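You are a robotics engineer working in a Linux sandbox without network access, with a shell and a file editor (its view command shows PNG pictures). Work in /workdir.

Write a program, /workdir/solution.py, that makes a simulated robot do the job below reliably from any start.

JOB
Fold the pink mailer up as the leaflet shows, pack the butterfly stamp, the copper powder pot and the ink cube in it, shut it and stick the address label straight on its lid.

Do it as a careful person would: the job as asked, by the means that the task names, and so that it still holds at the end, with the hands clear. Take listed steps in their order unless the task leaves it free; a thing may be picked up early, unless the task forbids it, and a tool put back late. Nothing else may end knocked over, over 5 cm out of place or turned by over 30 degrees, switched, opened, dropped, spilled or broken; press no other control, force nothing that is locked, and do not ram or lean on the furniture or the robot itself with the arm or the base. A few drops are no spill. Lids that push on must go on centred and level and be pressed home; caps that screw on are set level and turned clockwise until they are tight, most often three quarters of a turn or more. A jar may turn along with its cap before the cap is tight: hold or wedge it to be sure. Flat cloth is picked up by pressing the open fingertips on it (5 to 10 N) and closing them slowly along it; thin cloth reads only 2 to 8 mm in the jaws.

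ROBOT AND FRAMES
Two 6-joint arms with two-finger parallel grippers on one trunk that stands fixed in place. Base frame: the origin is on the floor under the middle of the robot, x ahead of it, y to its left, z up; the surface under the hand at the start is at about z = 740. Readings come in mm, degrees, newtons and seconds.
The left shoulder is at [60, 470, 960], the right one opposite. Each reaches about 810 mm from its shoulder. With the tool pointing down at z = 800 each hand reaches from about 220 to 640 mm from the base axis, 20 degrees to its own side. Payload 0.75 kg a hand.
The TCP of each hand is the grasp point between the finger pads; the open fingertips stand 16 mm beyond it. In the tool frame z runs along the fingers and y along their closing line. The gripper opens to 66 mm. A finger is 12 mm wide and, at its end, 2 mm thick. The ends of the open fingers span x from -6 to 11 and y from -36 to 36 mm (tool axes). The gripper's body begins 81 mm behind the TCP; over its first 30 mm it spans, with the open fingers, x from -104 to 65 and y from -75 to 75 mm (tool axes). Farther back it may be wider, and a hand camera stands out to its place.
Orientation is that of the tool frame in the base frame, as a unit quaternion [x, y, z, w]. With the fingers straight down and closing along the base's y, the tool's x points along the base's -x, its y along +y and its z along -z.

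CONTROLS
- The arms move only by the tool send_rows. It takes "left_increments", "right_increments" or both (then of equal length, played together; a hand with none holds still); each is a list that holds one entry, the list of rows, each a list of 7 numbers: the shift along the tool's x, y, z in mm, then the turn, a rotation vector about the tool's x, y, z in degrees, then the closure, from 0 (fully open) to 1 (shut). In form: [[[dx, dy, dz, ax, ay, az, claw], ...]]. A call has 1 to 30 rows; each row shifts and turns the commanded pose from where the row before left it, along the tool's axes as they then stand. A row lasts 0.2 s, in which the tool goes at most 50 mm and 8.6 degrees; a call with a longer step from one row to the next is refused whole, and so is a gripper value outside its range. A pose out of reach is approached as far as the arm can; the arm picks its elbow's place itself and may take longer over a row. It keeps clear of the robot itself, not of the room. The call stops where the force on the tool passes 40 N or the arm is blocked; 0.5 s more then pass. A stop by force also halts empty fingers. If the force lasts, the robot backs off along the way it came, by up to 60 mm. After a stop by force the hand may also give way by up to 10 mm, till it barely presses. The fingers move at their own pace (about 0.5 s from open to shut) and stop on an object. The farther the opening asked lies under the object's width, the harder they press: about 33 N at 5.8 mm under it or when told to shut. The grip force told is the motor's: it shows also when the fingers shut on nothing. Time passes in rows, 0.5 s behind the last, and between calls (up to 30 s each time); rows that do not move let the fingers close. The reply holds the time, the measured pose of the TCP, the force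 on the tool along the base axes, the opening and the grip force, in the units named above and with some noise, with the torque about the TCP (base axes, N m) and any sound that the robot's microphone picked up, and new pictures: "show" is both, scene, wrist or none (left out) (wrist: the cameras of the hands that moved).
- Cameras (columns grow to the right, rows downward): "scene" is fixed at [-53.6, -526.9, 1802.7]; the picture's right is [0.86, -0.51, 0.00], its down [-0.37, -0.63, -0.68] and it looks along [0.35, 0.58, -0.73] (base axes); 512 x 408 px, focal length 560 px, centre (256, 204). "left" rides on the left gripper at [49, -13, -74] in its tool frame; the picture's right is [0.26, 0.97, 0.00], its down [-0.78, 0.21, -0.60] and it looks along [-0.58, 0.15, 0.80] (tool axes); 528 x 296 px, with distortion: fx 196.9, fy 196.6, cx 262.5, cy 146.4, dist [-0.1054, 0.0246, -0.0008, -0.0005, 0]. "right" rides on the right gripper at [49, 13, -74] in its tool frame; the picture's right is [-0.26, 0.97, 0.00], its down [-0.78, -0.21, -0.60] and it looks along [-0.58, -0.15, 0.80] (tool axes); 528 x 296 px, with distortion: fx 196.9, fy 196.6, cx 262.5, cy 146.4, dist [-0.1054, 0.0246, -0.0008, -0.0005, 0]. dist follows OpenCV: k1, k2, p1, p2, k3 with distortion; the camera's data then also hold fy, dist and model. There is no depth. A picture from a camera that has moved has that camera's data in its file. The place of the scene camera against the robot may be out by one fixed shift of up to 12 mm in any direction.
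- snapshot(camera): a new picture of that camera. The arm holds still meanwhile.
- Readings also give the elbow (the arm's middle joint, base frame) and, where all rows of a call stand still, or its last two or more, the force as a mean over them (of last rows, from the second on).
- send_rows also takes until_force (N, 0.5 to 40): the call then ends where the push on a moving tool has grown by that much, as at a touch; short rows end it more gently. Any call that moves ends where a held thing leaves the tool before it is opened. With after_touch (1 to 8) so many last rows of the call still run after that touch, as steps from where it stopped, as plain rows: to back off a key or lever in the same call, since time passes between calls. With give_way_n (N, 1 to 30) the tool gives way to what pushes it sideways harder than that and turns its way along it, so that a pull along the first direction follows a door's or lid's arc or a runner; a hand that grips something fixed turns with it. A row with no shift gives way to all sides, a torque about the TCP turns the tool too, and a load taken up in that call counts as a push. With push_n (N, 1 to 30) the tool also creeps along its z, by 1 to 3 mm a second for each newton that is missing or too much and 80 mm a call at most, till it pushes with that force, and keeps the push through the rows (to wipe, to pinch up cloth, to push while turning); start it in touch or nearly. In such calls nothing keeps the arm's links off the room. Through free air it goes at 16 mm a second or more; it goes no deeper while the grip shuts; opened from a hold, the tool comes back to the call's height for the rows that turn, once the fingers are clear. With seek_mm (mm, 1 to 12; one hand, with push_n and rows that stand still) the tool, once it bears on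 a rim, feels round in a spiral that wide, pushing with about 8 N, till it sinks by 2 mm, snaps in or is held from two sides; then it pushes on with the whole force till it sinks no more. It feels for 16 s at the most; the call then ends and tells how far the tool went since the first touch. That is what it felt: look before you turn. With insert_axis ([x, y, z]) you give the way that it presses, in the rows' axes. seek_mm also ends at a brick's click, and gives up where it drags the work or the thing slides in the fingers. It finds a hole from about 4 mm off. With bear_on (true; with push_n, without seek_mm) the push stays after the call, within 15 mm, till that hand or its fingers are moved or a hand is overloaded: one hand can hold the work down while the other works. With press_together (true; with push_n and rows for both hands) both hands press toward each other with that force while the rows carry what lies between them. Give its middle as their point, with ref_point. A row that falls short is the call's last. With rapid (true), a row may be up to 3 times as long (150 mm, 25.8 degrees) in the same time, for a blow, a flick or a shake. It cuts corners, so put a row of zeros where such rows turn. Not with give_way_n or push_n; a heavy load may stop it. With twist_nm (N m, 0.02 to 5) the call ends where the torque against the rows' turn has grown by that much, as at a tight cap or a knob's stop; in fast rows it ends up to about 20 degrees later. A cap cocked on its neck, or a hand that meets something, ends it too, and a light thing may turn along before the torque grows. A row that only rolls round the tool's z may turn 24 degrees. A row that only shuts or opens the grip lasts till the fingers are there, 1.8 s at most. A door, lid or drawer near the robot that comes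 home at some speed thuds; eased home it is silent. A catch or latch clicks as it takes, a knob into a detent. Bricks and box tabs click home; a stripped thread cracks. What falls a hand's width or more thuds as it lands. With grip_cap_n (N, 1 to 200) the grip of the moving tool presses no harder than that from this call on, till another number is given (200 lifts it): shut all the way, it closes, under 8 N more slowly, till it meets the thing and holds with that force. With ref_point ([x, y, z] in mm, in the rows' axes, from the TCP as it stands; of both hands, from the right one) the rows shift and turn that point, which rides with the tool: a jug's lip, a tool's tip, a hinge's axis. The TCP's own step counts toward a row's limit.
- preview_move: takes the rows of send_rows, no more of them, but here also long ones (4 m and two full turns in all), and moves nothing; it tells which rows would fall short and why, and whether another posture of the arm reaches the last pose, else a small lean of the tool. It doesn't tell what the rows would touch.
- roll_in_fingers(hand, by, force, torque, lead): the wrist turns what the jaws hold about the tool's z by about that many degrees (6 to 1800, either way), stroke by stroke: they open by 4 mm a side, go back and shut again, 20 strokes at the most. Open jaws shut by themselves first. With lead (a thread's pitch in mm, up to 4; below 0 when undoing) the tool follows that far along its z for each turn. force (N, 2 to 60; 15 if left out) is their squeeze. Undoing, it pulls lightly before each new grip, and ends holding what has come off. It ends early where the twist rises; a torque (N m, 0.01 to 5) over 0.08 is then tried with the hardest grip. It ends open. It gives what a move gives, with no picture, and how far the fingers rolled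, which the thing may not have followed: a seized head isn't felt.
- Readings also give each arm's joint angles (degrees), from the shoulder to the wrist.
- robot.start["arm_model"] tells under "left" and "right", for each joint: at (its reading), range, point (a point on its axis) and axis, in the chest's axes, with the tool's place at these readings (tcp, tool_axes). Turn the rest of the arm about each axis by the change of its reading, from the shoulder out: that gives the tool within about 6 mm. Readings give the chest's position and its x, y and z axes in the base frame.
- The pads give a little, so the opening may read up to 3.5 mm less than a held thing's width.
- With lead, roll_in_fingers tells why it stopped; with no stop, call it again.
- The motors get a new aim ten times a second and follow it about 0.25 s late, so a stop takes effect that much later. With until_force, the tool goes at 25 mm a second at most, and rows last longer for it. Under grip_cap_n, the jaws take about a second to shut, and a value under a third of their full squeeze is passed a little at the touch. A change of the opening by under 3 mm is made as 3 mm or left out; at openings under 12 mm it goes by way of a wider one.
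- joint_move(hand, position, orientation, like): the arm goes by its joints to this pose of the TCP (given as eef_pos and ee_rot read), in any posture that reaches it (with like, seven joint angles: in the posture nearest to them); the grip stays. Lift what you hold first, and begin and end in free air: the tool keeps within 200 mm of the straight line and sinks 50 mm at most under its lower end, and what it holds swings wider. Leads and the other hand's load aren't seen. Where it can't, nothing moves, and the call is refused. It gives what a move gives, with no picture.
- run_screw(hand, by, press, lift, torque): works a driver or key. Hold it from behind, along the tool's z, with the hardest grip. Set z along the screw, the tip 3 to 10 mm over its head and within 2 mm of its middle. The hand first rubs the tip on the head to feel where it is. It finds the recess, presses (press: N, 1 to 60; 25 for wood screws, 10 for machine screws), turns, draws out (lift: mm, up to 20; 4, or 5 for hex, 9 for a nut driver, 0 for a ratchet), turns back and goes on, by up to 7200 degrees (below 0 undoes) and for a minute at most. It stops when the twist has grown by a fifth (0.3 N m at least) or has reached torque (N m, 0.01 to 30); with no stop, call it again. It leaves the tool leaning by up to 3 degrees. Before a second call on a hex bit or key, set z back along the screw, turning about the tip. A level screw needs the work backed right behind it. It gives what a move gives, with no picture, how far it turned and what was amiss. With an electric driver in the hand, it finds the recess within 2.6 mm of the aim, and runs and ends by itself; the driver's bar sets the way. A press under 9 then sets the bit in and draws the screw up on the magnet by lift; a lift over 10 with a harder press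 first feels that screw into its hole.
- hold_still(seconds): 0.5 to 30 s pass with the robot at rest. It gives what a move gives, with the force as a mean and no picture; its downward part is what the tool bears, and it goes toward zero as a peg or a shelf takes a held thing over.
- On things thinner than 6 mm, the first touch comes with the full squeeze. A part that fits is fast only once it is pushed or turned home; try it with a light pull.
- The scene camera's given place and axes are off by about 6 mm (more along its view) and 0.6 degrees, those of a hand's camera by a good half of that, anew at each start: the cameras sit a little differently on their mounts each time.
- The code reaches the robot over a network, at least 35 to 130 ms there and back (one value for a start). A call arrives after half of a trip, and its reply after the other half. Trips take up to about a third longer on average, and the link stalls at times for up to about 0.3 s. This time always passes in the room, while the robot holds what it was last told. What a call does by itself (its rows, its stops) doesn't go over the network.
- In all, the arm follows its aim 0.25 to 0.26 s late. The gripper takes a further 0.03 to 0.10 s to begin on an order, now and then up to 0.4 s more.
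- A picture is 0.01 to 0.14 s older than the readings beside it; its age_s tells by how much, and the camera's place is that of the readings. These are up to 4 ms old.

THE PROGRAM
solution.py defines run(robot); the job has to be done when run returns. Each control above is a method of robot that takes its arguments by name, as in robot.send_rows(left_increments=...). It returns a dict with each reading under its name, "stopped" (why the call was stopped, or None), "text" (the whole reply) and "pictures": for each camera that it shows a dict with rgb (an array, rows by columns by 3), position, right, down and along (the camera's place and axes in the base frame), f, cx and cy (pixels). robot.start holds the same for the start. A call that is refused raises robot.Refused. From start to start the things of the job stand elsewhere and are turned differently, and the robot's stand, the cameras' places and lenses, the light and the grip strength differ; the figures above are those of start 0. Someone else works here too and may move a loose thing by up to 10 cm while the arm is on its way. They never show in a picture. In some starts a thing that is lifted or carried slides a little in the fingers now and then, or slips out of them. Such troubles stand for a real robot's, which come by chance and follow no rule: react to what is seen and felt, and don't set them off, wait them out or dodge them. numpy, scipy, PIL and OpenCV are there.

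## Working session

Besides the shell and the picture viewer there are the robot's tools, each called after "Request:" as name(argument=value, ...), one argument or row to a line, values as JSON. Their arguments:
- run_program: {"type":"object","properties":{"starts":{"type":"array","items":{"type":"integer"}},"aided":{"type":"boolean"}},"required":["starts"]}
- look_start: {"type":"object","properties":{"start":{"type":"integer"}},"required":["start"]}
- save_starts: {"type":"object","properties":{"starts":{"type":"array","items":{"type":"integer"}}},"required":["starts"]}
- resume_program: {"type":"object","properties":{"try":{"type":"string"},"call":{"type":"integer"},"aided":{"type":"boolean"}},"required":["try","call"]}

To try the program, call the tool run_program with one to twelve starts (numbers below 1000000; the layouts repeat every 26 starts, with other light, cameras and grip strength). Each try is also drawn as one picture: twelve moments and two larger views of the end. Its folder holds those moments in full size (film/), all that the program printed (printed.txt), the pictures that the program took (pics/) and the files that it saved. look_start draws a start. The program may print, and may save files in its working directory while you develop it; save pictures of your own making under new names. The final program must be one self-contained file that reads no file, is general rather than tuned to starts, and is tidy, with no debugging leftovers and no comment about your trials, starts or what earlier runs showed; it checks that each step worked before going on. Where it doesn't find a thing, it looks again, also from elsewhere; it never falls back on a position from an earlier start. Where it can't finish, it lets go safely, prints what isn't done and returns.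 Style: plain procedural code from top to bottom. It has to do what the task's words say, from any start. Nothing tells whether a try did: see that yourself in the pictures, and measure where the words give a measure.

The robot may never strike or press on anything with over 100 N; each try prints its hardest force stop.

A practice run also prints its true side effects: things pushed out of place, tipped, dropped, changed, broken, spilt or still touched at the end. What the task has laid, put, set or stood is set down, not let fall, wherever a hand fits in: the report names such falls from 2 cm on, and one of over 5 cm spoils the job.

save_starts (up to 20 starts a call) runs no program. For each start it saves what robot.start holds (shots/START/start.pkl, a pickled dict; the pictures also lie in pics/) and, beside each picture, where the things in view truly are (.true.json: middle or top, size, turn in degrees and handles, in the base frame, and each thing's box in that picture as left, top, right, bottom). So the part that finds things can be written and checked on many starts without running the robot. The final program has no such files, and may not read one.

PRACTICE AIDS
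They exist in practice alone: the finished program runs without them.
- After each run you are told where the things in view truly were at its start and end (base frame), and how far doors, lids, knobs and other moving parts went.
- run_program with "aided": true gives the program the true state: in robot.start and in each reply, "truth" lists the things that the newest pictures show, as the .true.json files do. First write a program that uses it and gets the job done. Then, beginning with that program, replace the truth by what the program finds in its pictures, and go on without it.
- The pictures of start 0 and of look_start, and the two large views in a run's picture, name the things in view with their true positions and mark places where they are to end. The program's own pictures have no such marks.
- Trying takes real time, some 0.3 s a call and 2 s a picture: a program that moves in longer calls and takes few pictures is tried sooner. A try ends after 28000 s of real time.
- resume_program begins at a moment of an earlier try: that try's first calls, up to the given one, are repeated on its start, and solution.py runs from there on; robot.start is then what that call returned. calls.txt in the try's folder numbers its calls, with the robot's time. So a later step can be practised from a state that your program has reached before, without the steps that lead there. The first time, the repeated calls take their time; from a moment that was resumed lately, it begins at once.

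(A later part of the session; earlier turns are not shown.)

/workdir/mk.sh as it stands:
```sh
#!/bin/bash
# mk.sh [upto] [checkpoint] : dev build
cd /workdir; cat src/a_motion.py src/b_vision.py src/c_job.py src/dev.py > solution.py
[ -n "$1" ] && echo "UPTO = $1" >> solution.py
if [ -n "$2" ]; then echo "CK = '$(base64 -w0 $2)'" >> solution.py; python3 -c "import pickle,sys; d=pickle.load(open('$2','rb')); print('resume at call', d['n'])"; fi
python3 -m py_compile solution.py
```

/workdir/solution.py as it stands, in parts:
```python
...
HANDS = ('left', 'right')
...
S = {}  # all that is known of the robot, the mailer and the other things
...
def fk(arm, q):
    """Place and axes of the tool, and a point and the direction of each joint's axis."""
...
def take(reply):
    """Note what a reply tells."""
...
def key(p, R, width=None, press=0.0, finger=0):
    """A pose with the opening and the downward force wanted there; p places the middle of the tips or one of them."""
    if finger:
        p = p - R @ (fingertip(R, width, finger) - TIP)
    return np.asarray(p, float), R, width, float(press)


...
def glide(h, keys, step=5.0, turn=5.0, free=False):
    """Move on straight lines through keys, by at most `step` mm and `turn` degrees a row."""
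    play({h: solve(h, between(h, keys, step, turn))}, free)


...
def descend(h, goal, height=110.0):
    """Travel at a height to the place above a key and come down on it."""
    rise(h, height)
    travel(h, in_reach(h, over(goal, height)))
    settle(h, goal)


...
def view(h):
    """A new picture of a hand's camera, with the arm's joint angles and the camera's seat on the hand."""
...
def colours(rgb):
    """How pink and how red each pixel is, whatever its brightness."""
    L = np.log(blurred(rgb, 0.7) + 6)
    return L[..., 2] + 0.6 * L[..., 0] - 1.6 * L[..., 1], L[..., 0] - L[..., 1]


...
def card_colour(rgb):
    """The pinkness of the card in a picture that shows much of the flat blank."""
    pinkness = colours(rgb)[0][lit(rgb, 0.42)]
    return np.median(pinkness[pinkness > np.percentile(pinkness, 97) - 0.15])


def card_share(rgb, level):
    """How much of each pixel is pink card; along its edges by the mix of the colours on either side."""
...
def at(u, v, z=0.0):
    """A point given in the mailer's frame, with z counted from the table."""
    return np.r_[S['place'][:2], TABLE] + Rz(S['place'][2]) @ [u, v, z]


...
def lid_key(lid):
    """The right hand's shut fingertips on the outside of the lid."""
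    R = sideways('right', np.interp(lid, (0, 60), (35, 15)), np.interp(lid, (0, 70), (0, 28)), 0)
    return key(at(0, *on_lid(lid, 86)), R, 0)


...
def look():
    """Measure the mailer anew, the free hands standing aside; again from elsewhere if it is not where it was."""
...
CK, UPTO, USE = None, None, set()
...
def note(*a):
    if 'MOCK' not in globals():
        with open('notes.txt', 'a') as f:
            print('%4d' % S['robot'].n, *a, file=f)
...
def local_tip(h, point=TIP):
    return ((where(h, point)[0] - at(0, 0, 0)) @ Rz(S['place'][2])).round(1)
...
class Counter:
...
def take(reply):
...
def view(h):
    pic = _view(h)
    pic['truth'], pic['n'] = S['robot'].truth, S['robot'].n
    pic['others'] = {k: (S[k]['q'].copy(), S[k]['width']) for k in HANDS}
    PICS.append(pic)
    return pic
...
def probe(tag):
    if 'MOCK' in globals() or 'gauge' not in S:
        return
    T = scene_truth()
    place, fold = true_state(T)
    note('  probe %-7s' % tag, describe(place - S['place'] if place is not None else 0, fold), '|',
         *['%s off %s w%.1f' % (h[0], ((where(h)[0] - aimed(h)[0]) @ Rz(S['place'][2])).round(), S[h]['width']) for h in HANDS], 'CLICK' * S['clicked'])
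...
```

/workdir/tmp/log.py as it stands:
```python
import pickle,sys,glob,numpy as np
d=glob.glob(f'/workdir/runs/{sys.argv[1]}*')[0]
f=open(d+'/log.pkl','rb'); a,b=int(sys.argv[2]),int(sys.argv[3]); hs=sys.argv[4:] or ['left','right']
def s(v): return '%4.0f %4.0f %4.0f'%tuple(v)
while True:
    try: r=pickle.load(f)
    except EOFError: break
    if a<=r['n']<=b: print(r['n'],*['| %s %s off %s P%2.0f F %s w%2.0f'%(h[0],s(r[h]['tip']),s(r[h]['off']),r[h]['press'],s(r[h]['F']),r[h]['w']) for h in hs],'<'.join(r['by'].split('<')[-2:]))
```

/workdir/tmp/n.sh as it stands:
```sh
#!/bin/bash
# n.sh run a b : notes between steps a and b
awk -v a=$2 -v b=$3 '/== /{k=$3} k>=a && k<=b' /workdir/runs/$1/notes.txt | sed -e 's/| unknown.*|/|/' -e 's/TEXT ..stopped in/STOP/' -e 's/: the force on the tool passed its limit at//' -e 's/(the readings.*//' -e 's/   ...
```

Request:
run_program(
  starts=[1021,1022,1023,1024],
  aided=true,
)

```text
start 1021: the program ran to its end; ended at 562 s after 204 calls; force stops 0; side effects: none; picture: runs/093_start1021/film.png
truly, at the start (base frame, mm): pink mailer middle [360.0, 17.0, 741.0], turned 120.0 degrees; butterfly stamp middle [434.0, 386.0, 752.0], turned -65.0 degrees; pink mailer inside top [356.0, 15.0, 743.0], turned 120.0 degrees; copper powder pot middle [304.0, 289.0, 758.0], turned 84.0 degrees; ink cube middle [405.0, 283.0, 750.0], turned 16.0 degrees; address label middle [498.0, -285.0, 815.0], turned -89.0 degrees; pink mailer right front ear middle [373.0, 148.0, 741.0], turned to -0.0 degrees (shut 90.0, open 0.0); pink mailer right inner wall middle [274.0, 168.0, 741.0], turned to 0.0 degrees (shut 90.0, open 0.0); pink mailer right wall top middle [288.0, 143.0, 741.0], turned to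 0.0 degrees (shut 90.0, open 0.0); pink mailer right outer wall middle [303.0, 117.0, 741.0], turned to -0.0 degrees (shut 90.0, open 0.0); pink mailer back wall middle [292.0, -22.0, 741.0], turned to -0.0 degrees (shut 90.0, open 0.0); pink mailer lid middle [225.0, -60.0, 741.0], turned to -0.0 degrees (shut 90.0, open 0.0); pink mailer right back ear middle [240.0, 72.0, 741.0], turned to 0.0 degrees (shut 90.0, open 0.0); pink mailer left back ear middle [346.0, -114.0, 741.0], turned to 0.0 degrees (shut 90.0, open 0.0); pink mailer front wall middle [427.0, 55.0, 741.0], turned to 0.0 degrees (shut 90.0, open 0.0); pink mailer right lid wing middle [177.0, 24.0, 741.0], turned to 0.0 degrees (shut 90.0, open 0.0)
truly, at the end (base frame, mm): pink mailer middle [334.0, 73.0, 742.0], turned -150.0 degrees; butterfly stamp middle [434.0, 386.0, 752.0], turned -65.0 degrees; pink mailer inside top [336.0, 70.0, 743.0], turned -150.0 degrees; copper powder pot middle [304.0, 289.0, 758.0], turned 84.0 degrees; ink cube middle [405.0, 283.0, 750.0], turned 16.0 degrees; address label middle [498.0, -285.0, 815.0], turned -89.0 degrees; pink mailer lid middle [412.0, -60.0, 741.0], turned to 0.0 degrees (shut 90.0, open 0.0); pink mailer back wall middle [374.0, 6.0, 742.0], turned to -0.0 degrees (shut 90.0, open 0.0); pink mailer front wall middle [295.0, 140.0, 742.0], turned to 0.1 degrees (shut 90.0, open 0.0); pink mailer right lid wing middle [329.0, -109.0, 742.0], turned to 0.1 degrees (shut 90.0, open 0.0); pink mailer right back ear middle [280.0, -47.0, 742.0], turned to 0.3 degrees (shut 90.0, open 0.0); pink mailer tuck flap middle [448.0, -123.0, 742.0], turned to 0.0 degrees (shut 90.0, open 0.0); pink mailer right front ear middle [203.0, 86.0, 742.0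], turned to 0.0 degrees (shut 90.0, open 0.0); pink mailer right outer wall middle [235.0, 16.0, 742.0], turned to 0.0 degrees (shut 90.0, open 0.0); pink mailer left lid wing middle [495.0, -13.0, 742.0], turned to 0.1 degrees (shut 90.0, open 0.0); pink mailer left front ear middle [389.0, 193.0, 742.0], turned to 0.0 degrees (shut 90.0, open 0.0)
truly, parts that move: pink mailer right front ear turns from 90 (shut) to 0 (open) degrees: -0 at the start, -0 to -0 on the way, 0 at the end; pink mailer right inner wall turns from 90 (shut) to 0 (open) degrees: 0 at the start, 0 to 0 on the way, -0 at the end; pink mailer right wall top turns from 90 (shut) to 0 (open) degrees: 0 at the start, 0 to 0 on the way, -0 at the end; pink mailer right outer wall turns from 90 (shut) to 0 (open) degrees: -0 at the start, -0 to 0.1 on the way, 0 at the end; pink mailer back wall turns from 90 (shut) to 0 (open) degrees: -0 at the start, -0 to -0 on the way, -0 at the end; pink mailer lid turns from 90 (shut) to 0 (open) degrees: -0 at the start, -0 to 0.1 on the way, 0 at the end; pink mailer right back ear turns from 90 (shut) to 0 (open) degrees: 0 at the start, 0 to 0.3 on the way, 0.3 at the end; pink mailer left back ear turns from 90 (shut) to 0 (open) degrees: 0 at the start, 0 to 0.1 on the way, 0.1 at the end
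FAILED step 4 could not turn the blank at call 204: [ 306.   57. -129.]

start 1022: the program ran to its end; ended at 181 s after 75 calls; force stops 0; side effects: none; picture: runs/093_start1022/film.png
truly, at the start (base frame, mm): pink mailer middle [292.0, -75.0, 741.0], turned -89.0 degrees; butterfly stamp middle [440.0, 152.0, 752.0], turned -25.0 degrees; pink mailer inside top [296.0, -75.0, 743.0], turned -89.0 degrees; copper powder pot middle [488.0, 248.0, 758.0], turned 5.0 degrees; ink cube middle [299.0, 207.0, 750.0], turned -150.0 degrees; address label middle [441.0, -305.0, 815.0], turned -112.0 degrees; pink mailer right back ear middle [371.0, -181.0, 741.0], turned to 0.0 degrees (shut 90.0, open 0.0); pink mailer right lid wing middle [449.0, -168.0, 741.0], turned to 0.0 degrees (shut 90.0, open 0.0); pink mailer back wall middle [371.0, -74.0, 741.0], turned to -0.0 degrees (shut 90.0, open 0.0); pink mailer right outer wall middle [294.0, -190.0, 741.0], turned to -0.0 degrees (shut 90.0, open 0.0); pink mailer lid middle [447.0, -72.0, 741.0], turned to -0.0 degrees (shut 90.0, open 0.0); pink mailer right wall top middle [295.0, -220.0, 741.0], turned to -0.0 degrees (shut 90.0, open 0.0); pink mailer right inner wall middle [296.0, -249.0, 741.0], turned to 0.0 degrees (shut 90.0, open 0.0); label feeder middle [476.0, -319.0, 777.0], turned -112.0 degrees; pink mailer tuck flap middle [520.0, -71.0, 741.0], turned to -0.0 degrees (shut 90.0, open 0.0); pink mailer right front ear middle [218.0, -184.0, 741.0], turned to -0.0 degrees (shut 90.0, open 0.0)
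truly, at the end (base frame, mm): pink mailer middle [292.0, -75.0, 741.0], turned -89.0 degrees; pink mailer inside top [296.0, -75.0, 743.0], turned -89.0 degrees; copper powder pot middle [488.0, 248.0, 758.0], turned 5.0 degrees; ink cube middle [299.0, 207.0, 750.0], turned -150.0 degrees; address label middle [441.0, -305.0, 815.0], turned -112.0 degrees; pink mailer left inner wall middle [289.0, 99.0, 741.0], turned to 0.0 degrees (shut 90.0, open 0.0); pink mailer left front ear middle [214.0, 31.0, 741.0], turned to -0.0 degrees (shut 90.0, open 0.0); pink mailer left wall top middle [290.0, 70.0, 741.0], turned to -0.0 degrees (shut 90.0, open 0.0); pink mailer left outer wall middle [290.0, 40.0, 741.0], turned to -0.0 degrees (shut 90.0, open 0.0); label feeder middle [476.0, -319.0, 777.0], turned -112.0 degrees; pink mailer left back ear middle [367.0, 34.0, 741.0], turned to 0.0 degrees (shut 90.0, open 0.0); pink mailer right inner wall middle [296.0, -249.0, 741.0], turned to 0.0 degrees (shut 90.0, open 0.0); pink mailer front wall middle [215.0, -76.0, 741.0], turned to 0.0 degrees (shut 90.0, open 0.0); pink mailer right wall top middle [295.0, -220.0, 741.0], turned to -0.0 degrees (shut 90.0, open 0.0); pink mailer right outer wall middle [294.0, -190.0, 741.0], turned to -0.0 degrees (shut 90.0, open 0.0); pink mailer right back ear middle [371.0, -181.0, 741.0], turned to 0.0 degrees (shut 90.0, open 0.0)
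truly, parts that move: pink mailer right back ear turns from 90 (shut) to 0 (open) degrees: 0 at the start, 0 to 0 on the way, 0 at the end; pink mailer right lid wing turns from 90 (shut) to 0 (open) degrees: 0 at the start, 0 to 0 on the way, 0 at the end; pink mailer back wall turns from 90 (shut) to 0 (open) degrees: -0 at the start, -0 to -0 on the way, -0 at the end; pink mailer right outer wall turns from 90 (shut) to 0 (open) degrees: -0 at the start, -0 to -0 on the way, -0 at the end; pink mailer lid turns from 90 (shut) to 0 (open) degrees: -0 at the start, -0 to -0 on the way, -0 at the end; pink mailer right wall top turns from 90 (shut) to 0 (open) degrees: -0 at the start, -0 to -0 on the way, -0 at the end; pink mailer right inner wall turns from 90 (shut) to 0 (open) degrees: 0 at the start, 0 to 0 on the way, 0 at the end; pink mailer tuck flap turns from 90 (shut) to 0 (open) degrees: -0 at the start, -0 to -0 on the way, -0 at the end
Trouble while trying to find the blank: the left hand has not got to [196. 104. 860.]
FAILED step 0 could not find the blank at call 75: [206.   7.  -3.]

start 1023: the program ran to its end; ended at 1387 s after 707 calls; force stops 0; side effects: none; picture: runs/093_start1023/film.png
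truly, at the start (base frame, mm): pink mailer middle [362.0, 10.0, 741.0], turned -125.0 degrees; butterfly stamp middle [284.0, 213.0, 752.0], turned -16.0 degrees; pink mailer inside top [365.0, 8.0, 743.0], turned -125.0 degrees; copper powder pot middle [428.0, 344.0, 758.0], turned 57.0 degrees; ink cube middle [426.0, 271.0, 750.0], turned 23.0 degrees; address label middle [463.0, -254.0, 815.0], turned -120.0 degrees; pink mailer right outer wall middle [296.0, -84.0, 741.0], turned to -0.0 degrees (shut 90.0, open 0.0); pink mailer right front ear middle [237.0, -34.0, 741.0], turned to -0.0 degrees (shut 90.0, open 0.0); pink mailer right wall top middle [279.0, -109.0, 741.0], turned to -0.0 degrees (shut 90.0, open 0.0); pink mailer front wall middle [298.0, 55.0, 741.0], turned to 0.0 degrees (shut 90.0, open 0.0); pink mailer right inner wall middle [262.0, -132.0, 741.0], turned to -0.0 degrees (shut 90.0, open 0.0); pink mailer left inner wall middle [461.0, 153.0, 741.0], turned to -0.0 degrees (shut 90.0, open 0.0); pink mailer right back ear middle [363.0, -122.0, 741.0], turned to 0.0 degrees (shut 90.0, open 0.0); pink mailer back wall middle [426.0, -35.0, 741.0], turned to -0.0 degrees (shut 90.0, open 0.0); pink mailer left front ear middle [360.0, 142.0, 741.0], turned to -0.0 degrees (shut 90.0, open 0.0); pink mailer left wall top middle [445.0, 129.0, 741.0], turned to -0.0 degrees (shut 90.0, open 0.0)
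truly, at the end (base frame, mm): address label middle [421.0, -21.0, 794.0], turned -93.0 degrees; label feeder middle [497.0, -273.0, 777.0], turned -120.0 degrees; pink mailer left wall top middle [424.0, 91.0, 794.0], turned to 94.6 degrees (shut 90.0, open 0.0); pink mailer right wall top middle [417.0, -80.0, 795.0], turned to 90.3 degrees (shut 90.0, open 0.0); pink mailer left outer wall middle [424.0, 94.0, 768.0], turned to 89.5 degrees (shut 90.0, open 0.0); pink mailer right outer wall middle [417.0, -83.0, 768.0], turned to 89.5 degrees (shut 90.0, open 0.0); pink mailer left lid wing middle [424.0, 79.0, 773.0], turned to 101.3 degrees (shut 90.0, open 0.0); pink mailer right inner wall middle [417.0, -76.0, 769.0], turned to 88.9 degrees (shut 90.0, open 0.0); pink mailer front wall middle [369.0, 8.0, 768.0], turned to 89.3 degrees (shut 90.0, open 0.0); pink mailer lid middle [421.0, 5.0, 792.0], turned to 91.5 degrees (shut 90.0, open 0.0)
truly, parts that move: pink mailer right outer wall turns from 90 (shut) to 0 (open) degrees: -0 at the start, -0 to 90.5 on the way, 89.5 at the end; pink mailer right front ear turns from 90 (shut) to 0 (open) degrees: -0 at the start, -42.4 to 169 on the way, 89.4 at the end; pink mailer right wall top turns from 90 (shut) to 0 (open) degrees: -0 at the start, -0 to 98.8 on the way, 90.3 at the end; pink mailer front wall turns from 90 (shut) to 0 (open) degrees: 0 at the start, 0 to 150.9 on the way, 89.3 at the end; pink mailer right inner wall turns from 90 (shut) to 0 (open) degrees: -0 at the start, -0 to 106.9 on the way, 88.9 at the end; pink mailer left inner wall turns from 90 (shut) to 0 (open) degrees: -0 at the start, -0.1 to 106 on the way, 84.6 at the end; pink mailer right back ear turns from 90 (shut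) to 0 (open) degrees: 0 at the start, 0 to 172 on the way, 90.1 at the end; pink mailer back wall turns from 90 (shut) to 0 (open) degrees: -0 at the start, -0 to 91.2 on the way, 91.2 at the end
ended after step 27, call 707, 1477 s real

start 1024: the program ran to its end; ended at 1344 s after 678 calls; force stops 0; side effects: none; picture: runs/093_start1024/film.png
truly, at the start (base frame, mm): pink mailer middle [316.0, -63.0, 741.0], turned -88.0 degrees; butterfly stamp middle [586.0, 356.0, 752.0], turned -90.0 degrees; pink mailer inside top [320.0, -63.0, 743.0], turned -88.0 degrees; copper powder pot middle [471.0, 275.0, 758.0], turned -93.0 degrees; ink cube middle [518.0, 415.0, 750.0], turned 48.0 degrees; address label middle [407.0, -310.0, 815.0], turned -114.0 degrees; pink mailer front wall middle [239.0, -66.0, 741.0], turned to 0.0 degrees (shut 90.0, open 0.0); pink mailer right front ear middle [243.0, -173.0, 741.0], turned to -0.0 degrees (shut 90.0, open 0.0); pink mailer right outer wall middle [320.0, -178.0, 741.0], turned to -0.0 degrees (shut 90.0, open 0.0); pink mailer back wall middle [394.0, -60.0, 741.0], turned to -0.0 degrees (shut 90.0, open 0.0); pink mailer right wall top middle [321.0, -208.0, 741.0], turned to -0.0 degrees (shut 90.0, open 0.0); pink mailer left front ear middle [236.0, 41.0, 741.0], turned to -0.0 degrees (shut 90.0, open 0.0); pink mailer left outer wall middle [312.0, 52.0, 741.0], turned to -0.0 degrees (shut 90.0, open 0.0); pink mailer right back ear middle [397.0, -168.0, 741.0], turned to 0.0 degrees (shut 90.0, open 0.0); pink mailer right inner wall middle [322.0, -237.0, 741.0], turned to -0.0 degrees (shut 90.0, open 0.0); pink mailer left wall top middle [311.0, 82.0, 741.0],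 turned to -0.0 degrees (shut 90.0, open 0.0)
truly, at the end (base frame, mm): address label middle [401.0, -10.0, 794.0], turned -90.0 degrees; label feeder middle [442.0, -325.0, 777.0], turned -114.0 degrees; pink mailer left wall top middle [401.0, 93.0, 794.0], turned to 94.8 degrees (shut 90.0, open 0.0); pink mailer right wall top middle [402.0, -77.0, 794.0], turned to 91.2 degrees (shut 90.0, open 0.0); pink mailer left outer wall middle [401.0, 96.0, 768.0], turned to 89.5 degrees (shut 90.0, open 0.0); pink mailer right outer wall middle [402.0, -81.0, 768.0], turned to 89.5 degrees (shut 90.0, open 0.0); pink mailer left lid wing middle [402.0, 84.0, 773.0], turned to 93.8 degrees (shut 90.0, open 0.0); pink mailer right inner wall middle [402.0, -74.0, 769.0], turned to 88.1 degrees (shut 90.0, open 0.0); pink mailer lid middle [402.0, 8.0, 792.0], turned to 91.5 degrees (shut 90.0, open 0.0); pink mailer front wall middle [350.0, 8.0, 768.0], turned to 89.3 degrees (shut 90.0, open 0.0)
truly, parts that move: pink mailer front wall turns from 90 (shut) to 0 (open) degrees: 0 at the start, 0 to 159.2 on the way, 89.3 at the end; pink mailer right front ear turns from 90 (shut) to 0 (open) degrees: -0 at the start, -71.6 to 169.8 on the way, 89.4 at the end; pink mailer right outer wall turns from 90 (shut) to 0 (open) degrees: -0 at the start, -0 to 90.5 on the way, 89.5 at the end; pink mailer back wall turns from 90 (shut) to 0 (open) degrees: -0 at the start, -0 to 91.4 on the way, 91.2 at the end; pink mailer right wall top turns from 90 (shut) to 0 (open) degrees: -0 at the start, -0 to 98.9 on the way, 91.2 at the end; pink mailer left front ear turns from 90 (shut) to 0 (open) degrees: -0 at the start, -71.6 to 167.8 on the way, 89.4 at the end; pink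 mailer left outer wall turns from 90 (shut) to 0 (open) degrees: -0 at the start, -0 to 90.5 on the way, 89.5 at the end; pink mailer right back ear turns from 90 (shut) to 0 (open) degrees: 0 at the start, 0 to 172 on the way, 89.4 at the end
ended after step 27, call 678, 1415 s real
```

```bash
cd /workdir; tmp/n.sh 093_start1021 0 4 170 | grep -v match; echo; tmp/n.sh 093_start1022 0 0 170; for s in 1023 1024; do echo; tmp/n.sh 093_start$s 24 25 220; done
```

```text
 0 == 0 find the blank
 6 blank [360.1 23.7 122.1] true [360 17 119.5] hit 0.96
 38 gauge [-3.2 -2.4 -0.3] chi (np.float64(0.38458094140563276), 12) True
 38 == 1 find the things to pack
 55 == 2 find the label
 66 == 3 clear a space for folding
 66 == 4 turn the blank
 70 [358 15 119] | moved [ 1 0 -0] err [ 1 0 -0.1] | turn_blank:1537
 86 [361 44 145] | moved [21 10 -5] err [ 1 1 -0.2] | turn_blank:1537
 100 [365 57 161] | moved [ 28 5 -14] err [1 1 0.1] | turn_blank:1537
 113 [360 64 169] | moved [ 34 5 -22] err [1 1 0.3] | turn_blank:1537
 128 [355 67 175] | moved [ 31 5 -24] err [1 1 0.1] | turn_blank:1537
 142 [358 69 179] | moved [ 29 6 -26] err [1 1 0.1] | turn_blank:1537
 158 [ 358 70 -176] | moved [ 32 7 -385] err [ 1 1 -0] | turn_blank:1537
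 170 [ 356 73 -169] | moved [ 34 11 -23] err [2 0 0.1] | turn_blank:1537
 182 [ 344 75 -164] | moved [ 31 12 -25] err [ 1 1 -0.2] | turn_blank:1537
 196 [ 337 73 -159] | moved [ 28 13 -25] err [2 1 0.1] | turn_blank:1537

 0 == 0 find the blank
 6 blank [193.3 157 107.7] true [292 -75 -88.9] hit 0.50
 12 blank [ 739.3 159.1 -129.3] true [292 -75 -88.9] hit 0.08
 18 blank [ 284.2 -128.2 -151.3] true [292 -75 -88.9] hit 0.92
 51 gauge [ -7.8 -53.2 -62.4] chi None False
 57 blank [206.2 6.8 -3.4] true [292 -75 -88.9] hit 0.70

 613 == 24 fold the left wing
 615 [409 6 -91] Rwing=93 Rtop=90 Ltop=89 tuck=55 Rout=90 Lout=90 Rin=89 Lin=90 | moved [ 0 0 -0] err [ 0 0 -0] | fold_wing:1931
 624 probe held [ 1 -0 -0] tuck=54 Rwing=93 Rtop=90 B=90 Ltop=89 Rin=89 F=90 Rout=90 | l off [ 0 -1 2] w66.0 r off [-0 -0 -0] w2.0 CLICK
 631 probe left wing [ 3 -1 -1] Lwing=172 tuck=54 lid=8 Ltop=89 Lin=90 Rwing=93 Lout=90 B=90 Rtop=90 F=90 T=5 | l off [-1 -1 -1] w7.8 r off [ 2 2 -1] w2.4 CLICK
 636 == 25 shut the lid
 643 [414 6 -92] Ltop=95 Lout=90 Lin=84 Lwing=102 B=90 F=90 tuck=52 Rwing=93 Rtop=90 | moved [ 4 0 -2] err [ 1 -1 -0.6] | shut_lid:1987
 649 probe lid80 [-1 1 1] Ltop=95 Lwing=101 tuck=52 Lout=90 Lin=84 lid=77 F=90 Rwing=93 Rtop=90 Rin=89 | l off [ 1 -1 1] w0.0 r off [-0 2 4] w0.0 CLICK
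 653 STOP row 3 (right hand): the held thing left the tool; the commanded pose is now the measured one']
 656 probe vee [0 1 1] Ltop=95 tuck=106 Lwing=101 Lout=89 Lin=85 lid=77 F=90 Rwing=93 Rtop=90 Rin=89 | l off [ 0 -0 1] w0.0 r off [-4 -7 3] w32.6 CLICK
 664 [415 8 -92] Ltop=95 Rtop=90 Lout=90 Lwing=101 Rout=90 Lin=85 Rwing=93 Rin=89 lid=92 F=89 tuck=88 B=91 | moved [1 2 1] err [ 0 1 -0.1] | shut_lid:2008

 588 == 24 fold the left wing
 590 [408 2 -91] Rwing=103 Rtop=91 tuck=56 Ltop=88 Rout=90 Rin=88 Lout=90 Lin=91 | moved [-0 -0 0] err [-1 1 0.9] | fold_wing:1931
 599 probe held [ 1 -1 -1] tuck=57 Rwing=103 B=90 Rtop=91 Ltop=88 Rin=88 F=90 Rout=90 | l off [-1 -2 1] w65.8 r off [ 2 1 -0] w1.9 CLICK
 607 probe left wing [ 0 -1 -1] tuck=55 Lwing=172 lid=5 Ltop=88 Rwing=103 Lin=91 Lout=90 B=90 Rtop=91 F=90 T=4 | l off [ 1 -6 -4] w7.5 r off [2 2 0] w1.9 CLICK
 612 == 25 shut the lid
 617 [409 2 -92] Ltop=95 Lout=90 Lin=84 Lwing=94 B=90 F=90 tuck=55 Rwing=103 Rtop=91 | moved [ 1 -0 -1] err [ 0 -2 -0.4] | shut_lid:1987
 622 probe lid80 [-0 2 0] Ltop=95 Lwing=94 tuck=55 lid=76 Lout=90 Lin=84 F=90 Rwing=102 Rtop=91 B=91 | l off [-0 -2 -2] w0.0 r off [1 6 5] w0.0 CLICK
 627 probe vee [2 1 1] Ltop=95 tuck=117 Lwing=94 Lout=90 lid=79 Lin=84 F=90 Rwing=102 Rtop=91 B=88 | l off [-1 -2 -2] w0.0 r off [-2 -2 3] w33.3 CLICK
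 635 [410 4 -90] Ltop=95 Rtop=91 Lwing=94 Lout=90 Rout=90 Lin=84 Rwing=102 Rin=88 lid=91 F=89 tuck=88 B=91 | moved [0 3 1] err [-1 1 0.1] | shut_lid:2008
```

```bash
cd /workdir && cat > tmp/seq.py <<'EOF'
import sys
L = [l.split() for l in open('runs/%s/calls.txt' % sys.argv[1])]
a = int(sys.argv[2]); b = int(sys.argv[3]) if len(sys.argv) > 3 else len(L)
out = []
for p, l in zip(L[a - 2:b], L[a - 1:b]):
    d = float(l[1]) - float(p[1])
    out.append(('\n' if l[3] == 'snapshot' and p[3] != 'snapshot' else '') + ('%s:PIC' % l[0] if l[3] == 'snapshot' else '%.1f%s' % (d, 'H' * (l[3] == 'hold_still'))))
print(' '.join(out))
EOF
echo 092_1024; python3 tmp/seq.py 092_start1024 530; echo; echo 092_1023; python3 tmp/seq.py 092_start1023 590; echo; echo 092_1020 ok; python3 tmp/seq.py 092_start1020 525 590; python3 tmp/log.py 093_start1024 612 635 left | cut -c1-130
```

```text
092_1024
1.1 3.1 5.6 1.4 5.4 
535:PIC 536:PIC 537:PIC 538:PIC 4.6 1.0 1.0 1.0 2.2 1.2 1.6 0.9 1.0 5.7 1.7 2.4 1.0 1.0 5.2 5.8 3.0 2.4 1.6 1.2 2.4 5.2 2.4 1.0 3.4 3.2 
565:PIC 4.2 1.0 1.0 1.0 3.2 5.2 3.9 1.2 6.1 1.2 3.8 2.8 3.6 4.0 3.6 2.4 
582:PIC 583:PIC 3.8 2.2 
586:PIC 587:PIC 4.3 2.4 3.4 1.9 
592:PIC 3.3 2.1 1.2 5.7 1.1 3.8 2.0 3.6 4.0 3.0 2.6 
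604:PIC 605:PIC 4.1 2.4 3.4 
609:PIC 3.3 2.2 1.0 1.0 1.2 6.1 1.2 3.8 1.8 3.6 4.0 3.0 2.6 
623:PIC 624:PIC

092_1023
1.5 1.4 3.0 1.6 1.2 2.9 5.6 1.4 5.4 
599:PIC 600:PIC 601:PIC 602:PIC 4.8 1.0 2.2 1.1 1.6 0.9 1.0 5.6 1.7 2.4 1.0 5.2 5.7 3.0 2.4 1.5 1.2 2.1 5.2 2.4 3.2 3.1 
625:PIC 4.4 1.0 3.2 5.2 3.8 1.2 5.6 1.2 3.7 2.8 3.6 3.9 3.6 2.4 
640:PIC 641:PIC 3.8 2.2 
644:PIC 645:PIC 4.2 2.4 0.9 3.2 2.0 
651:PIC 2.9 2.2 1.0 0.9 1.4 5.6 0.7 3.8 1.4 3.5 4.0 2.7 2.6 
665:PIC 666:PIC 4.6 2.3 1.0 3.4 
671:PIC 3.3 2.2 1.1 0.9 1.2 5.6 1.6 3.8 1.2 3.6 3.9 2.8 2.6 1.0H 1.6 
687:PIC 688:PIC

092_1020 ok
3.0 5.5 1.4 5.4 
529:PIC 530:PIC 531:PIC 532:PIC 4.7 1.0 2.1 1.0 1.2 1.5 1.0 0.9 5.6 1.8 2.3 5.4 1.2 2.9 2.4 1.6 1.1 2.4 5.1 2.4 3.4 3.3 
555:PIC 4.3 1.0 0.9 3.2 5.2 3.8 1.2 5.6 2.1 1.1 0.8 3.7 2.8 3.6 3.7 3.6 2.4 
573:PIC 574:PIC 575:PIC 576:PIC 4.1 2.0 1.1 
580:PIC 2.5 1.2 1.1 1.1 2.1 2.1 1.1 5.6 1.6 
590:PIC
612 | l -128   36  168 off   -1    0    1 P 0 F    2    2   -5 w43 release<fold_wing:1943
613 | l  -84    5  133 off    2   -0    3 P 0 F   -6   -8    1 w 0 descend<shut_lid:1985
614 | l  -87    6   68 off   -1    1   -0 P 0 F    2    2    3 w 0 descend<shut_lid:1985
615 | l  -86    3   54 off   -0   -2   -1 P20 F    2    3   23 w 0 glide<shut_lid:1986
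616 | l  -86    3   54 off   -0   -2   -2 P20 F    2    1   24 w 0 look<shut_lid:1987
618 | l  -87    1   54 off   -0   -2   -2 P20 F    2    2   24 w 0 descend<shut_lid:1990
619 | l  -87    1   54 off   -0   -2   -2 P20 F    2    2   25 w 0 descend<shut_lid:1990
620 | l  -87    1   54 off   -0   -2   -2 P20 F    1    1   24 w 0 glide<shut_lid:1991
621 | l  -87    1   54 off   -0   -2   -2 P20 F    1    2   24 w 0 glide<shut_lid:1992
623 | l  -87    1   54 off   -0   -2   -2 P20 F    1    2   25 w 0 glide<shut_lid:1994
624 | l  -87    1   54 off   -0   -2   -2 P20 F    2    2   24 w 0 glide<shut_lid:1997
625 | l  -87    1   54 off   -1   -2   -2 P20 F    1    1   25 w 0 glide<shut_lid:1998
626 | l  -87    1   54 off   -1   -2   -2 P20 F    2    1   25 w 0 glide<shut_lid:1998
628 | l  -87    1   54 off   -1   -2   -2 P20 F    1    1   25 w 0 glide<shut_lid:2002
629 | l  -87    1   54 off   -1   -2   -2 P20 F    2    2   24 w 0 glide<shut_lid:2003
630 | l  -87    1   54 off   -1   -2   -2 P20 F    1    2   24 w 0 rise<shut_lid:2005
631 | l  -85    0  126 off    2   -2   -4 P 0 F   -0   -1   -7 w 0 rise<shut_lid:2006
632 | l -148  -86  200 off   -0   -2    0 P 0 F    7    8   -0 w66 look<shut_lid:2008
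633 | l -148  -87  200 off   -0   -1   -0 P 0 F    7    6   -1 w66 look<shut_lid:2008
```

```bash
cd /workdir && ls tmp dev | tr '\n' ' ' | cut -c1-1500; cat > tmp/ov.py <<'EOF'
import pickle, sys, cv2, numpy as np
sys.path.insert(0, '/workdir')
import solution as M
def load(f):
    out = []
    with open(f, 'rb') as fh:
        while True:
            try: out.append(pickle.load(fh))
            except EOFError: return out
rec = [r for r in load('runs/%s/data.pkl' % sys.argv[1]) if r['kind'] == 'overview'][0]
rows = []
for p in rec['pics']:
    rgb = cv2.imdecode(p['png'], 1)
    lvl = M.card_colour(rgb)
    print(p['hand'], lvl)
    share = M.card_share(rgb, lvl)
    pk = np.clip((M.colours(rgb)[0] + 0.5) * 200, 0, 255).astype(np.uint8)
    rows.append(np.hstack([rgb[..., ::-1], cv2.applyColorMap(pk, cv2.COLORMAP_JET), np.dstack([share * 255] * 3).astype(np.uint8)]))
cv2.imwrite('tmp/ov.png', np.vstack(rows))
EOF
python3 tmp/ov.py 093_start1022
```

```text
dev: dbg.py e1.py e10.py e11.py e12.py e13.py e14.py e15.py e16.py e17.py e18.py e2.py e3.py e4.py e5.py e6.py e7.py e8.py e9.py kin.py lib.py lib_old.py mock.py see.py  tmp: a.png a1.py a10.py a2.py a3.py a3b.py a4.py a5.py a6.py a7.py a8.py a9.py avg.npy b.png brush.py cal.pkl ck_s_bump.pkl ck_s_close.pkl ck_s_ear.pkl ck_s_ears.pkl ck_s_front.pkl ck_s_front2.pkl ck_s_hold.pkl ck_s_known.pkl ck_s_left.pkl ck_s_lid.pkl ck_s_pick.pkl ck_s_prelift.pkl ck_s_raise.pkl ck_s_right.pkl ck_s_roll.pkl ck_s_roll2.pkl ck_s_seat.pkl ck_s_shift.pkl ck_s_side.pkl ck_s_side2.pkl ck_s_stick.pkl ck_s_swap.pkl ck_s_tuck.pkl ck_s_wing1.pkl ck_s_wing2.pkl ck_s_x.pkl comp.py crops.py data.py e1.py e2.py e3.py e4.py e68.py e69.py e70.py e71.py e72.py e73.py e74.py e75.py e76.py e77.py e78.py e79.py e80.py e84.py e85.py e86.py e_fix1.py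 e_tidy1.py ed.py ends.png ends.py exp1.py exp2.py exph.py f1.py feed.py fit5.pkl fit5b.pkl geo.py layouts.png lb.py leaf.png leafpos.py lint.py log.py m.png m0.png m1.png m1.txt m2.png m2.txt m_new.txt m_old.txt mavg.py mockA.txt mockB.txt mockall.sh mont.py moved.py mp.py mset.py mtest.py mworst.py n.sh o1.txt o2.txt offs.py offs_lib.py peaks.py pics.pkl plat.py q.py s.sh s1.py sd.py seq.py solution_080.py solution_081.py solution_082.py solution_089.py solution_092.py src_061 src_062 src_063 src_066 src_067 src_067pre src_072 src_076 src_078 src_079 src_082 src_089 st1.py stiff.py stiff2.py tmpl.py top.py top2.py v.png v1.py v10.py v11.py v12.py v13.py v14.py v2.p
left 0.2009182
right 0.19184685
```

View /workdir/tmp/ov.png

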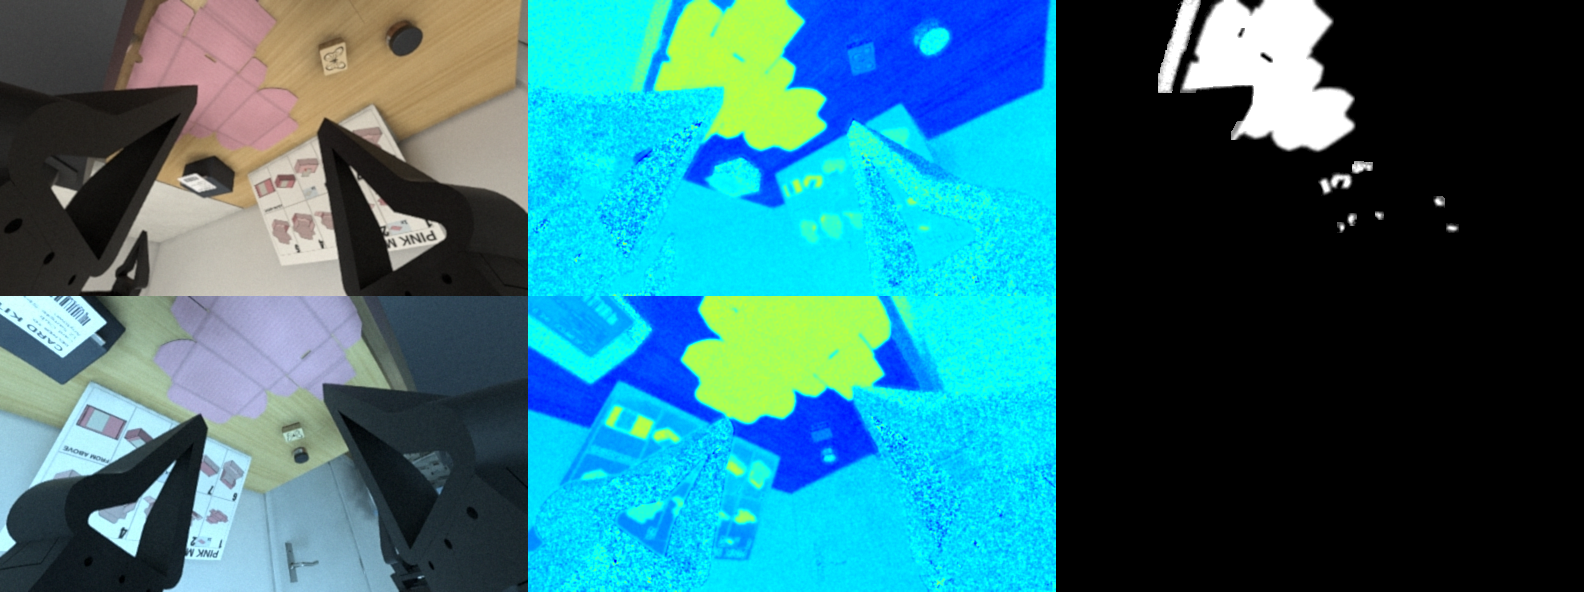

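```bash
cd /workdir && ./mk.sh 25 runs/093_start1024/ck_24.pkl && cat >> solution.py <<'EOF'
def run(robot):
    import base64
    d = pickle.loads(base64.b64decode(CK))
    S.clear(); S.update(d['S']); S['robot'] = Counter(robot, 565)
    take(S['robot'].hold_still(seconds=0.5))
    for h in HANDS:
        a = S[h]
        a.update(aim=a['q'].copy(), cmd=fk(a, a['q'] + a['bias'])[:2], way=np.zeros(6), opening=min(66, a['width']), holds=None)
    S['left']['press'] = 20
    S['creases'] = ['lid', 'tuck']
    def counted():
        h, o = 'right', 'left'
        look()
        view('left')
        note('pin', local_tip(o), S['reply']['left_wrist_force'])
        descend(h, key(at(130, 82, 140), lid_key(0)[1], 0), 140)
        glide(h, [lid_key(-19)], 15, free=True)
        probe('behind')
        for a in range(0, 81, 20):
            glide(h, [lid_key(a - 10), lid_key(a)], 7)
            probe('lid%d' % a)
            note('pin', local_tip(o), S['reply']['left_wrist_force'], S['reply']['right_wrist_force'])
        view('left')
    counted()
    print(open('notes.txt').read())
EOF
```

```text
resume at call 612
```

Request:
resume_program(
  try="092_start1024",
  call=564,
  aided=true,
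)

```text
start 1024: the program ran to its end; ended at 1219 s after 19 calls; force stops 0; side effects: kit box lid is still touched; picture: runs/094_start1024/film.png
truly, at the start (base frame, mm): pink mailer middle [316.0, -63.0, 741.0], turned -88.0 degrees; butterfly stamp middle [586.0, 356.0, 752.0], turned -90.0 degrees; pink mailer inside top [320.0, -63.0, 743.0], turned -88.0 degrees; copper powder pot middle [471.0, 275.0, 758.0], turned -93.0 degrees; ink cube middle [518.0, 415.0, 750.0], turned 48.0 degrees; address label middle [407.0, -310.0, 815.0], turned -114.0 degrees; pink mailer front wall middle [239.0, -66.0, 741.0], turned to 0.0 degrees (shut 90.0, open 0.0); pink mailer right front ear middle [243.0, -173.0, 741.0], turned to -0.0 degrees (shut 90.0, open 0.0); pink mailer right outer wall middle [320.0, -178.0, 741.0], turned to -0.0 degrees (shut 90.0, open 0.0); pink mailer back wall middle [394.0, -60.0, 741.0], turned to -0.0 degrees (shut 90.0, open 0.0); pink mailer right wall top middle [321.0, -208.0, 741.0], turned to -0.0 degrees (shut 90.0, open 0.0); pink mailer left front ear middle [236.0, 41.0, 741.0], turned to -0.0 degrees (shut 90.0, open 0.0); pink mailer left outer wall middle [312.0, 52.0, 741.0], turned to -0.0 degrees (shut 90.0, open 0.0); pink mailer right back ear middle [397.0, -168.0, 741.0], turned to 0.0 degrees (shut 90.0, open 0.0); pink mailer right inner wall middle [322.0, -237.0, 741.0], turned to -0.0 degrees (shut 90.0, open 0.0); pink mailer left wall top middle [311.0, 82.0, 741.0], turned to -0.0 degrees (shut 90.0, open 0.0)
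truly, at the end (base frame, mm): pink mailer middle [359.0, 15.0, 741.0], turned -102.0 degrees; ink cube middle [349.0, 53.0, 753.0], turned -12.0 degrees; address label middle [407.0, -310.0, 815.0], turned -114.0 degrees; pink mailer lid middle [365.0, 14.0, 819.0], turned to 58.7 degrees (shut 90.0, open 0.0); pink mailer left outer wall middle [377.0, 102.0, 768.0], turned to 89.5 degrees (shut 90.0, open 0.0); pink mailer left inner wall middle [375.0, 95.0, 770.0], turned to 98.4 degrees (shut 90.0, open 0.0); pink mailer left wall top middle [376.0, 99.0, 795.0], turned to 80.7 degrees (shut 90.0, open 0.0); pink mailer left lid wing middle [370.0, 88.0, 803.0], turned to 101.2 degrees (shut 90.0, open 0.0); pink mailer tuck flap middle [303.0, 27.0, 834.0], turned to 54.7 degrees (shut 90.0, open 0.0); pink mailer front wall middle [308.0, 26.0, 768.0], turned to 89.6 degrees (shut 90.0, open 0.0); mailer leaflet middle [687.0, 49.0, 873.0], turned -88.0 degrees; label feeder middle [442.0, -325.0, 777.0], turned -114.0 degrees
truly, parts that move: pink mailer front wall turns from 90 (shut) to 0 (open) degrees: 0 at the start, 0 to 159.4 on the way, 89.6 at the end; pink mailer right front ear turns from 90 (shut) to 0 (open) degrees: -0 at the start, -71.9 to 171.8 on the way, 89.4 at the end; pink mailer right outer wall turns from 90 (shut) to 0 (open) degrees: -0 at the start, -0.1 to 90.5 on the way, 89.5 at the end; pink mailer back wall turns from 90 (shut) to 0 (open) degrees: -0 at the start, -0 to 91.5 on the way, 91.5 at the end; pink mailer right wall top turns from 90 (shut) to 0 (open) degrees: -0 at the start, -0 to 99 on the way, 91.7 at the end; pink mailer left front ear turns from 90 (shut) to 0 (open) degrees: -0 at the start, -71.9 to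 163.8 on the way, 89.4 at the end; pink mailer left outer wall turns from 90 (shut) to 0 (open) degrees: -0 at the start, -0 to 90.5 on the way, 89.5 at the end; pink mailer right back ear turns from 90 (shut) to 0 (open) degrees: 0 at the start, 0 to 172 on the way, 89.4 at the end
 568 [408.   2. -94.] Lout=90 Ltop=81 Lin=98 Lbe=89 Lwing=101 F=90 B=90 Rwing=93 tuck=55 Lfe=89 | moved [-1.  0. -3.] err [ 1.  -1.  -1.1]  | look:1227
 569 pin [-104.7  -16.9   25.1] [-2.3, 1.6, 2.0]
 573   probe behind  [-1.  1.  1.] Lout=90 Ltop=81 Lin=98 tuck=55 Lwing=101 Rwing=93 F=90 B=90 Rtop=92 | l off [-0. -1. -1.] w0.0 r off [ 0. -0. -0.] w0.0 CLICK
 575   probe lid0    [-5.  1. -1.] Lout=90 Ltop=81 Lin=98 tuck=55 lid=3 Lwing=101 Rwing=93 F=90 B=90 Rtop=92 | l off [-1. -1. -1.] w0.0 r off [ 2.  2. -2.] w0.0 CLICK
 575 pin [-105.2  -17.8   23.9] [-1.7, 1.4, 2.4] [14.6, 10.8, -1.7]
 577   probe lid20   [-24.   4.  -4.] Lout=90 Ltop=81 Lin=98 tuck=55 lid=7 Lwing=101 Rwing=93 B=91 F=90 Rtop=92 | l off [-1. -1. -2.] w0.0 r off [1. 3. 1.] w0.0 CLICK
 577 pin [-105.3  -17.9   23.6] [-1.7, 1.9, 1.5] [12.1, 9.7, -0.8]
 579   probe lid40   [-36.   7.  -7.] Lout=90 Ltop=81 Lin=98 lid=16 tuck=55 Lwing=101 Rwing=93 B=92 Rtop=92 F=90 | l off [-1. -1. -2.] w0.0 r off [0. 6. 8.] w0.0 CLICK
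 579 pin [-105.3  -18.    23.4] [-2.2, 1.4, 1.8] [9.0, 9.1, 1.1]
 581   probe lid60   [-40.   8.  -8.] lid=37 Lout=90 Lin=98 Ltop=81 tuck=55 Lwing=101 Rwing=93 B=92 Rtop=92 F=90 | l off [-1. -1. -2.] w0.0 r off [-1.  3.  7.] w0.0 CLICK
 581 pin [-105.3  -17.9   23.3] [-1.0, 0.4, 1.6] [2.1, 0.7, 4.9]
 583   probe lid80   [-40.   8.  -8.] lid=59 Lout=90 Lin=98 Ltop=81 Lwing=101 tuck=55 Rwing=93 B=92 F=90 Rtop=92 | l off [-1. -1. -2.] w0.0 r off [-2.  2. 10.] w0.0 CLICK
 583 pin [-105.4  -18.    23.1] [-2.8, 1.2, 2.9] [1.2, 2.1, 8.3]
```

Request:
save_starts(
  starts=[2000,2001,2002,2003,2004,2005,2006,2007,2008,2009,2010,2011,2012,2013,2014,2015,2016,2017,2018,1022],
)

```text
shots/2000: start.pkl, pics/000_scene.true.json, pics/000_right.true.json, pics/000_left.true.json
shots/2001: start.pkl, pics/000_scene.true.json, pics/000_right.true.json, pics/000_left.true.json
shots/2002: start.pkl, pics/000_scene.true.json, pics/000_right.true.json, pics/000_left.true.json
shots/2003: start.pkl, pics/000_scene.true.json, pics/000_right.true.json, pics/000_left.true.json
shots/2004: start.pkl, pics/000_scene.true.json, pics/000_right.true.json, pics/000_left.true.json
shots/2005: start.pkl, pics/000_scene.true.json, pics/000_right.true.json, pics/000_left.true.json
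shots/2006: start.pkl, pics/000_scene.true.json, pics/000_right.true.json, pics/000_left.true.json
shots/2007: start.pkl, pics/000_scene.true.json, pics/000_right.true.json, pics/000_left.true.json
shots/2008: start.pkl, pics/000_scene.true.json, pics/000_right.true.json, pics/000_left.true.json
shots/2009: start.pkl, pics/000_scene.true.json, pics/000_right.true.json, pics/000_left.true.json
shots/2010: start.pkl, pics/000_scene.true.json, pics/000_right.true.json, pics/000_left.true.json
shots/2011: start.pkl, pics/000_scene.true.json, pics/000_right.true.json, pics/000_left.true.json
shots/2012: start.pkl, pics/000_scene.true.json, pics/000_right.true.json, pics/000_left.true.json
shots/2013: start.pkl, pics/000_scene.true.json, pics/000_right.true.json, pics/000_left.true.json
shots/2014: start.pkl, pics/000_scene.true.json, pics/000_right.true.json, pics/000_left.true.json
shots/2015: start.pkl, pics/000_scene.true.json, pics/000_right.true.json, pics/000_left.true.json
shots/2016: start.pkl, pics/000_scene.true.json, pics/000_right.true.json, pics/000_left.true.json
shots/2017: start.pkl, pics/000_scene.true.json, pics/000_right.true.json, pics/000_left.true.json
shots/2018: start.pkl, pics/000_scene.true.json, pics/000_right.true.json, pics/000_left.true.json
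shots/1022: start.pkl, pics/000_scene.true.json, pics/000_right.true.json, pics/000_left.true.json
```

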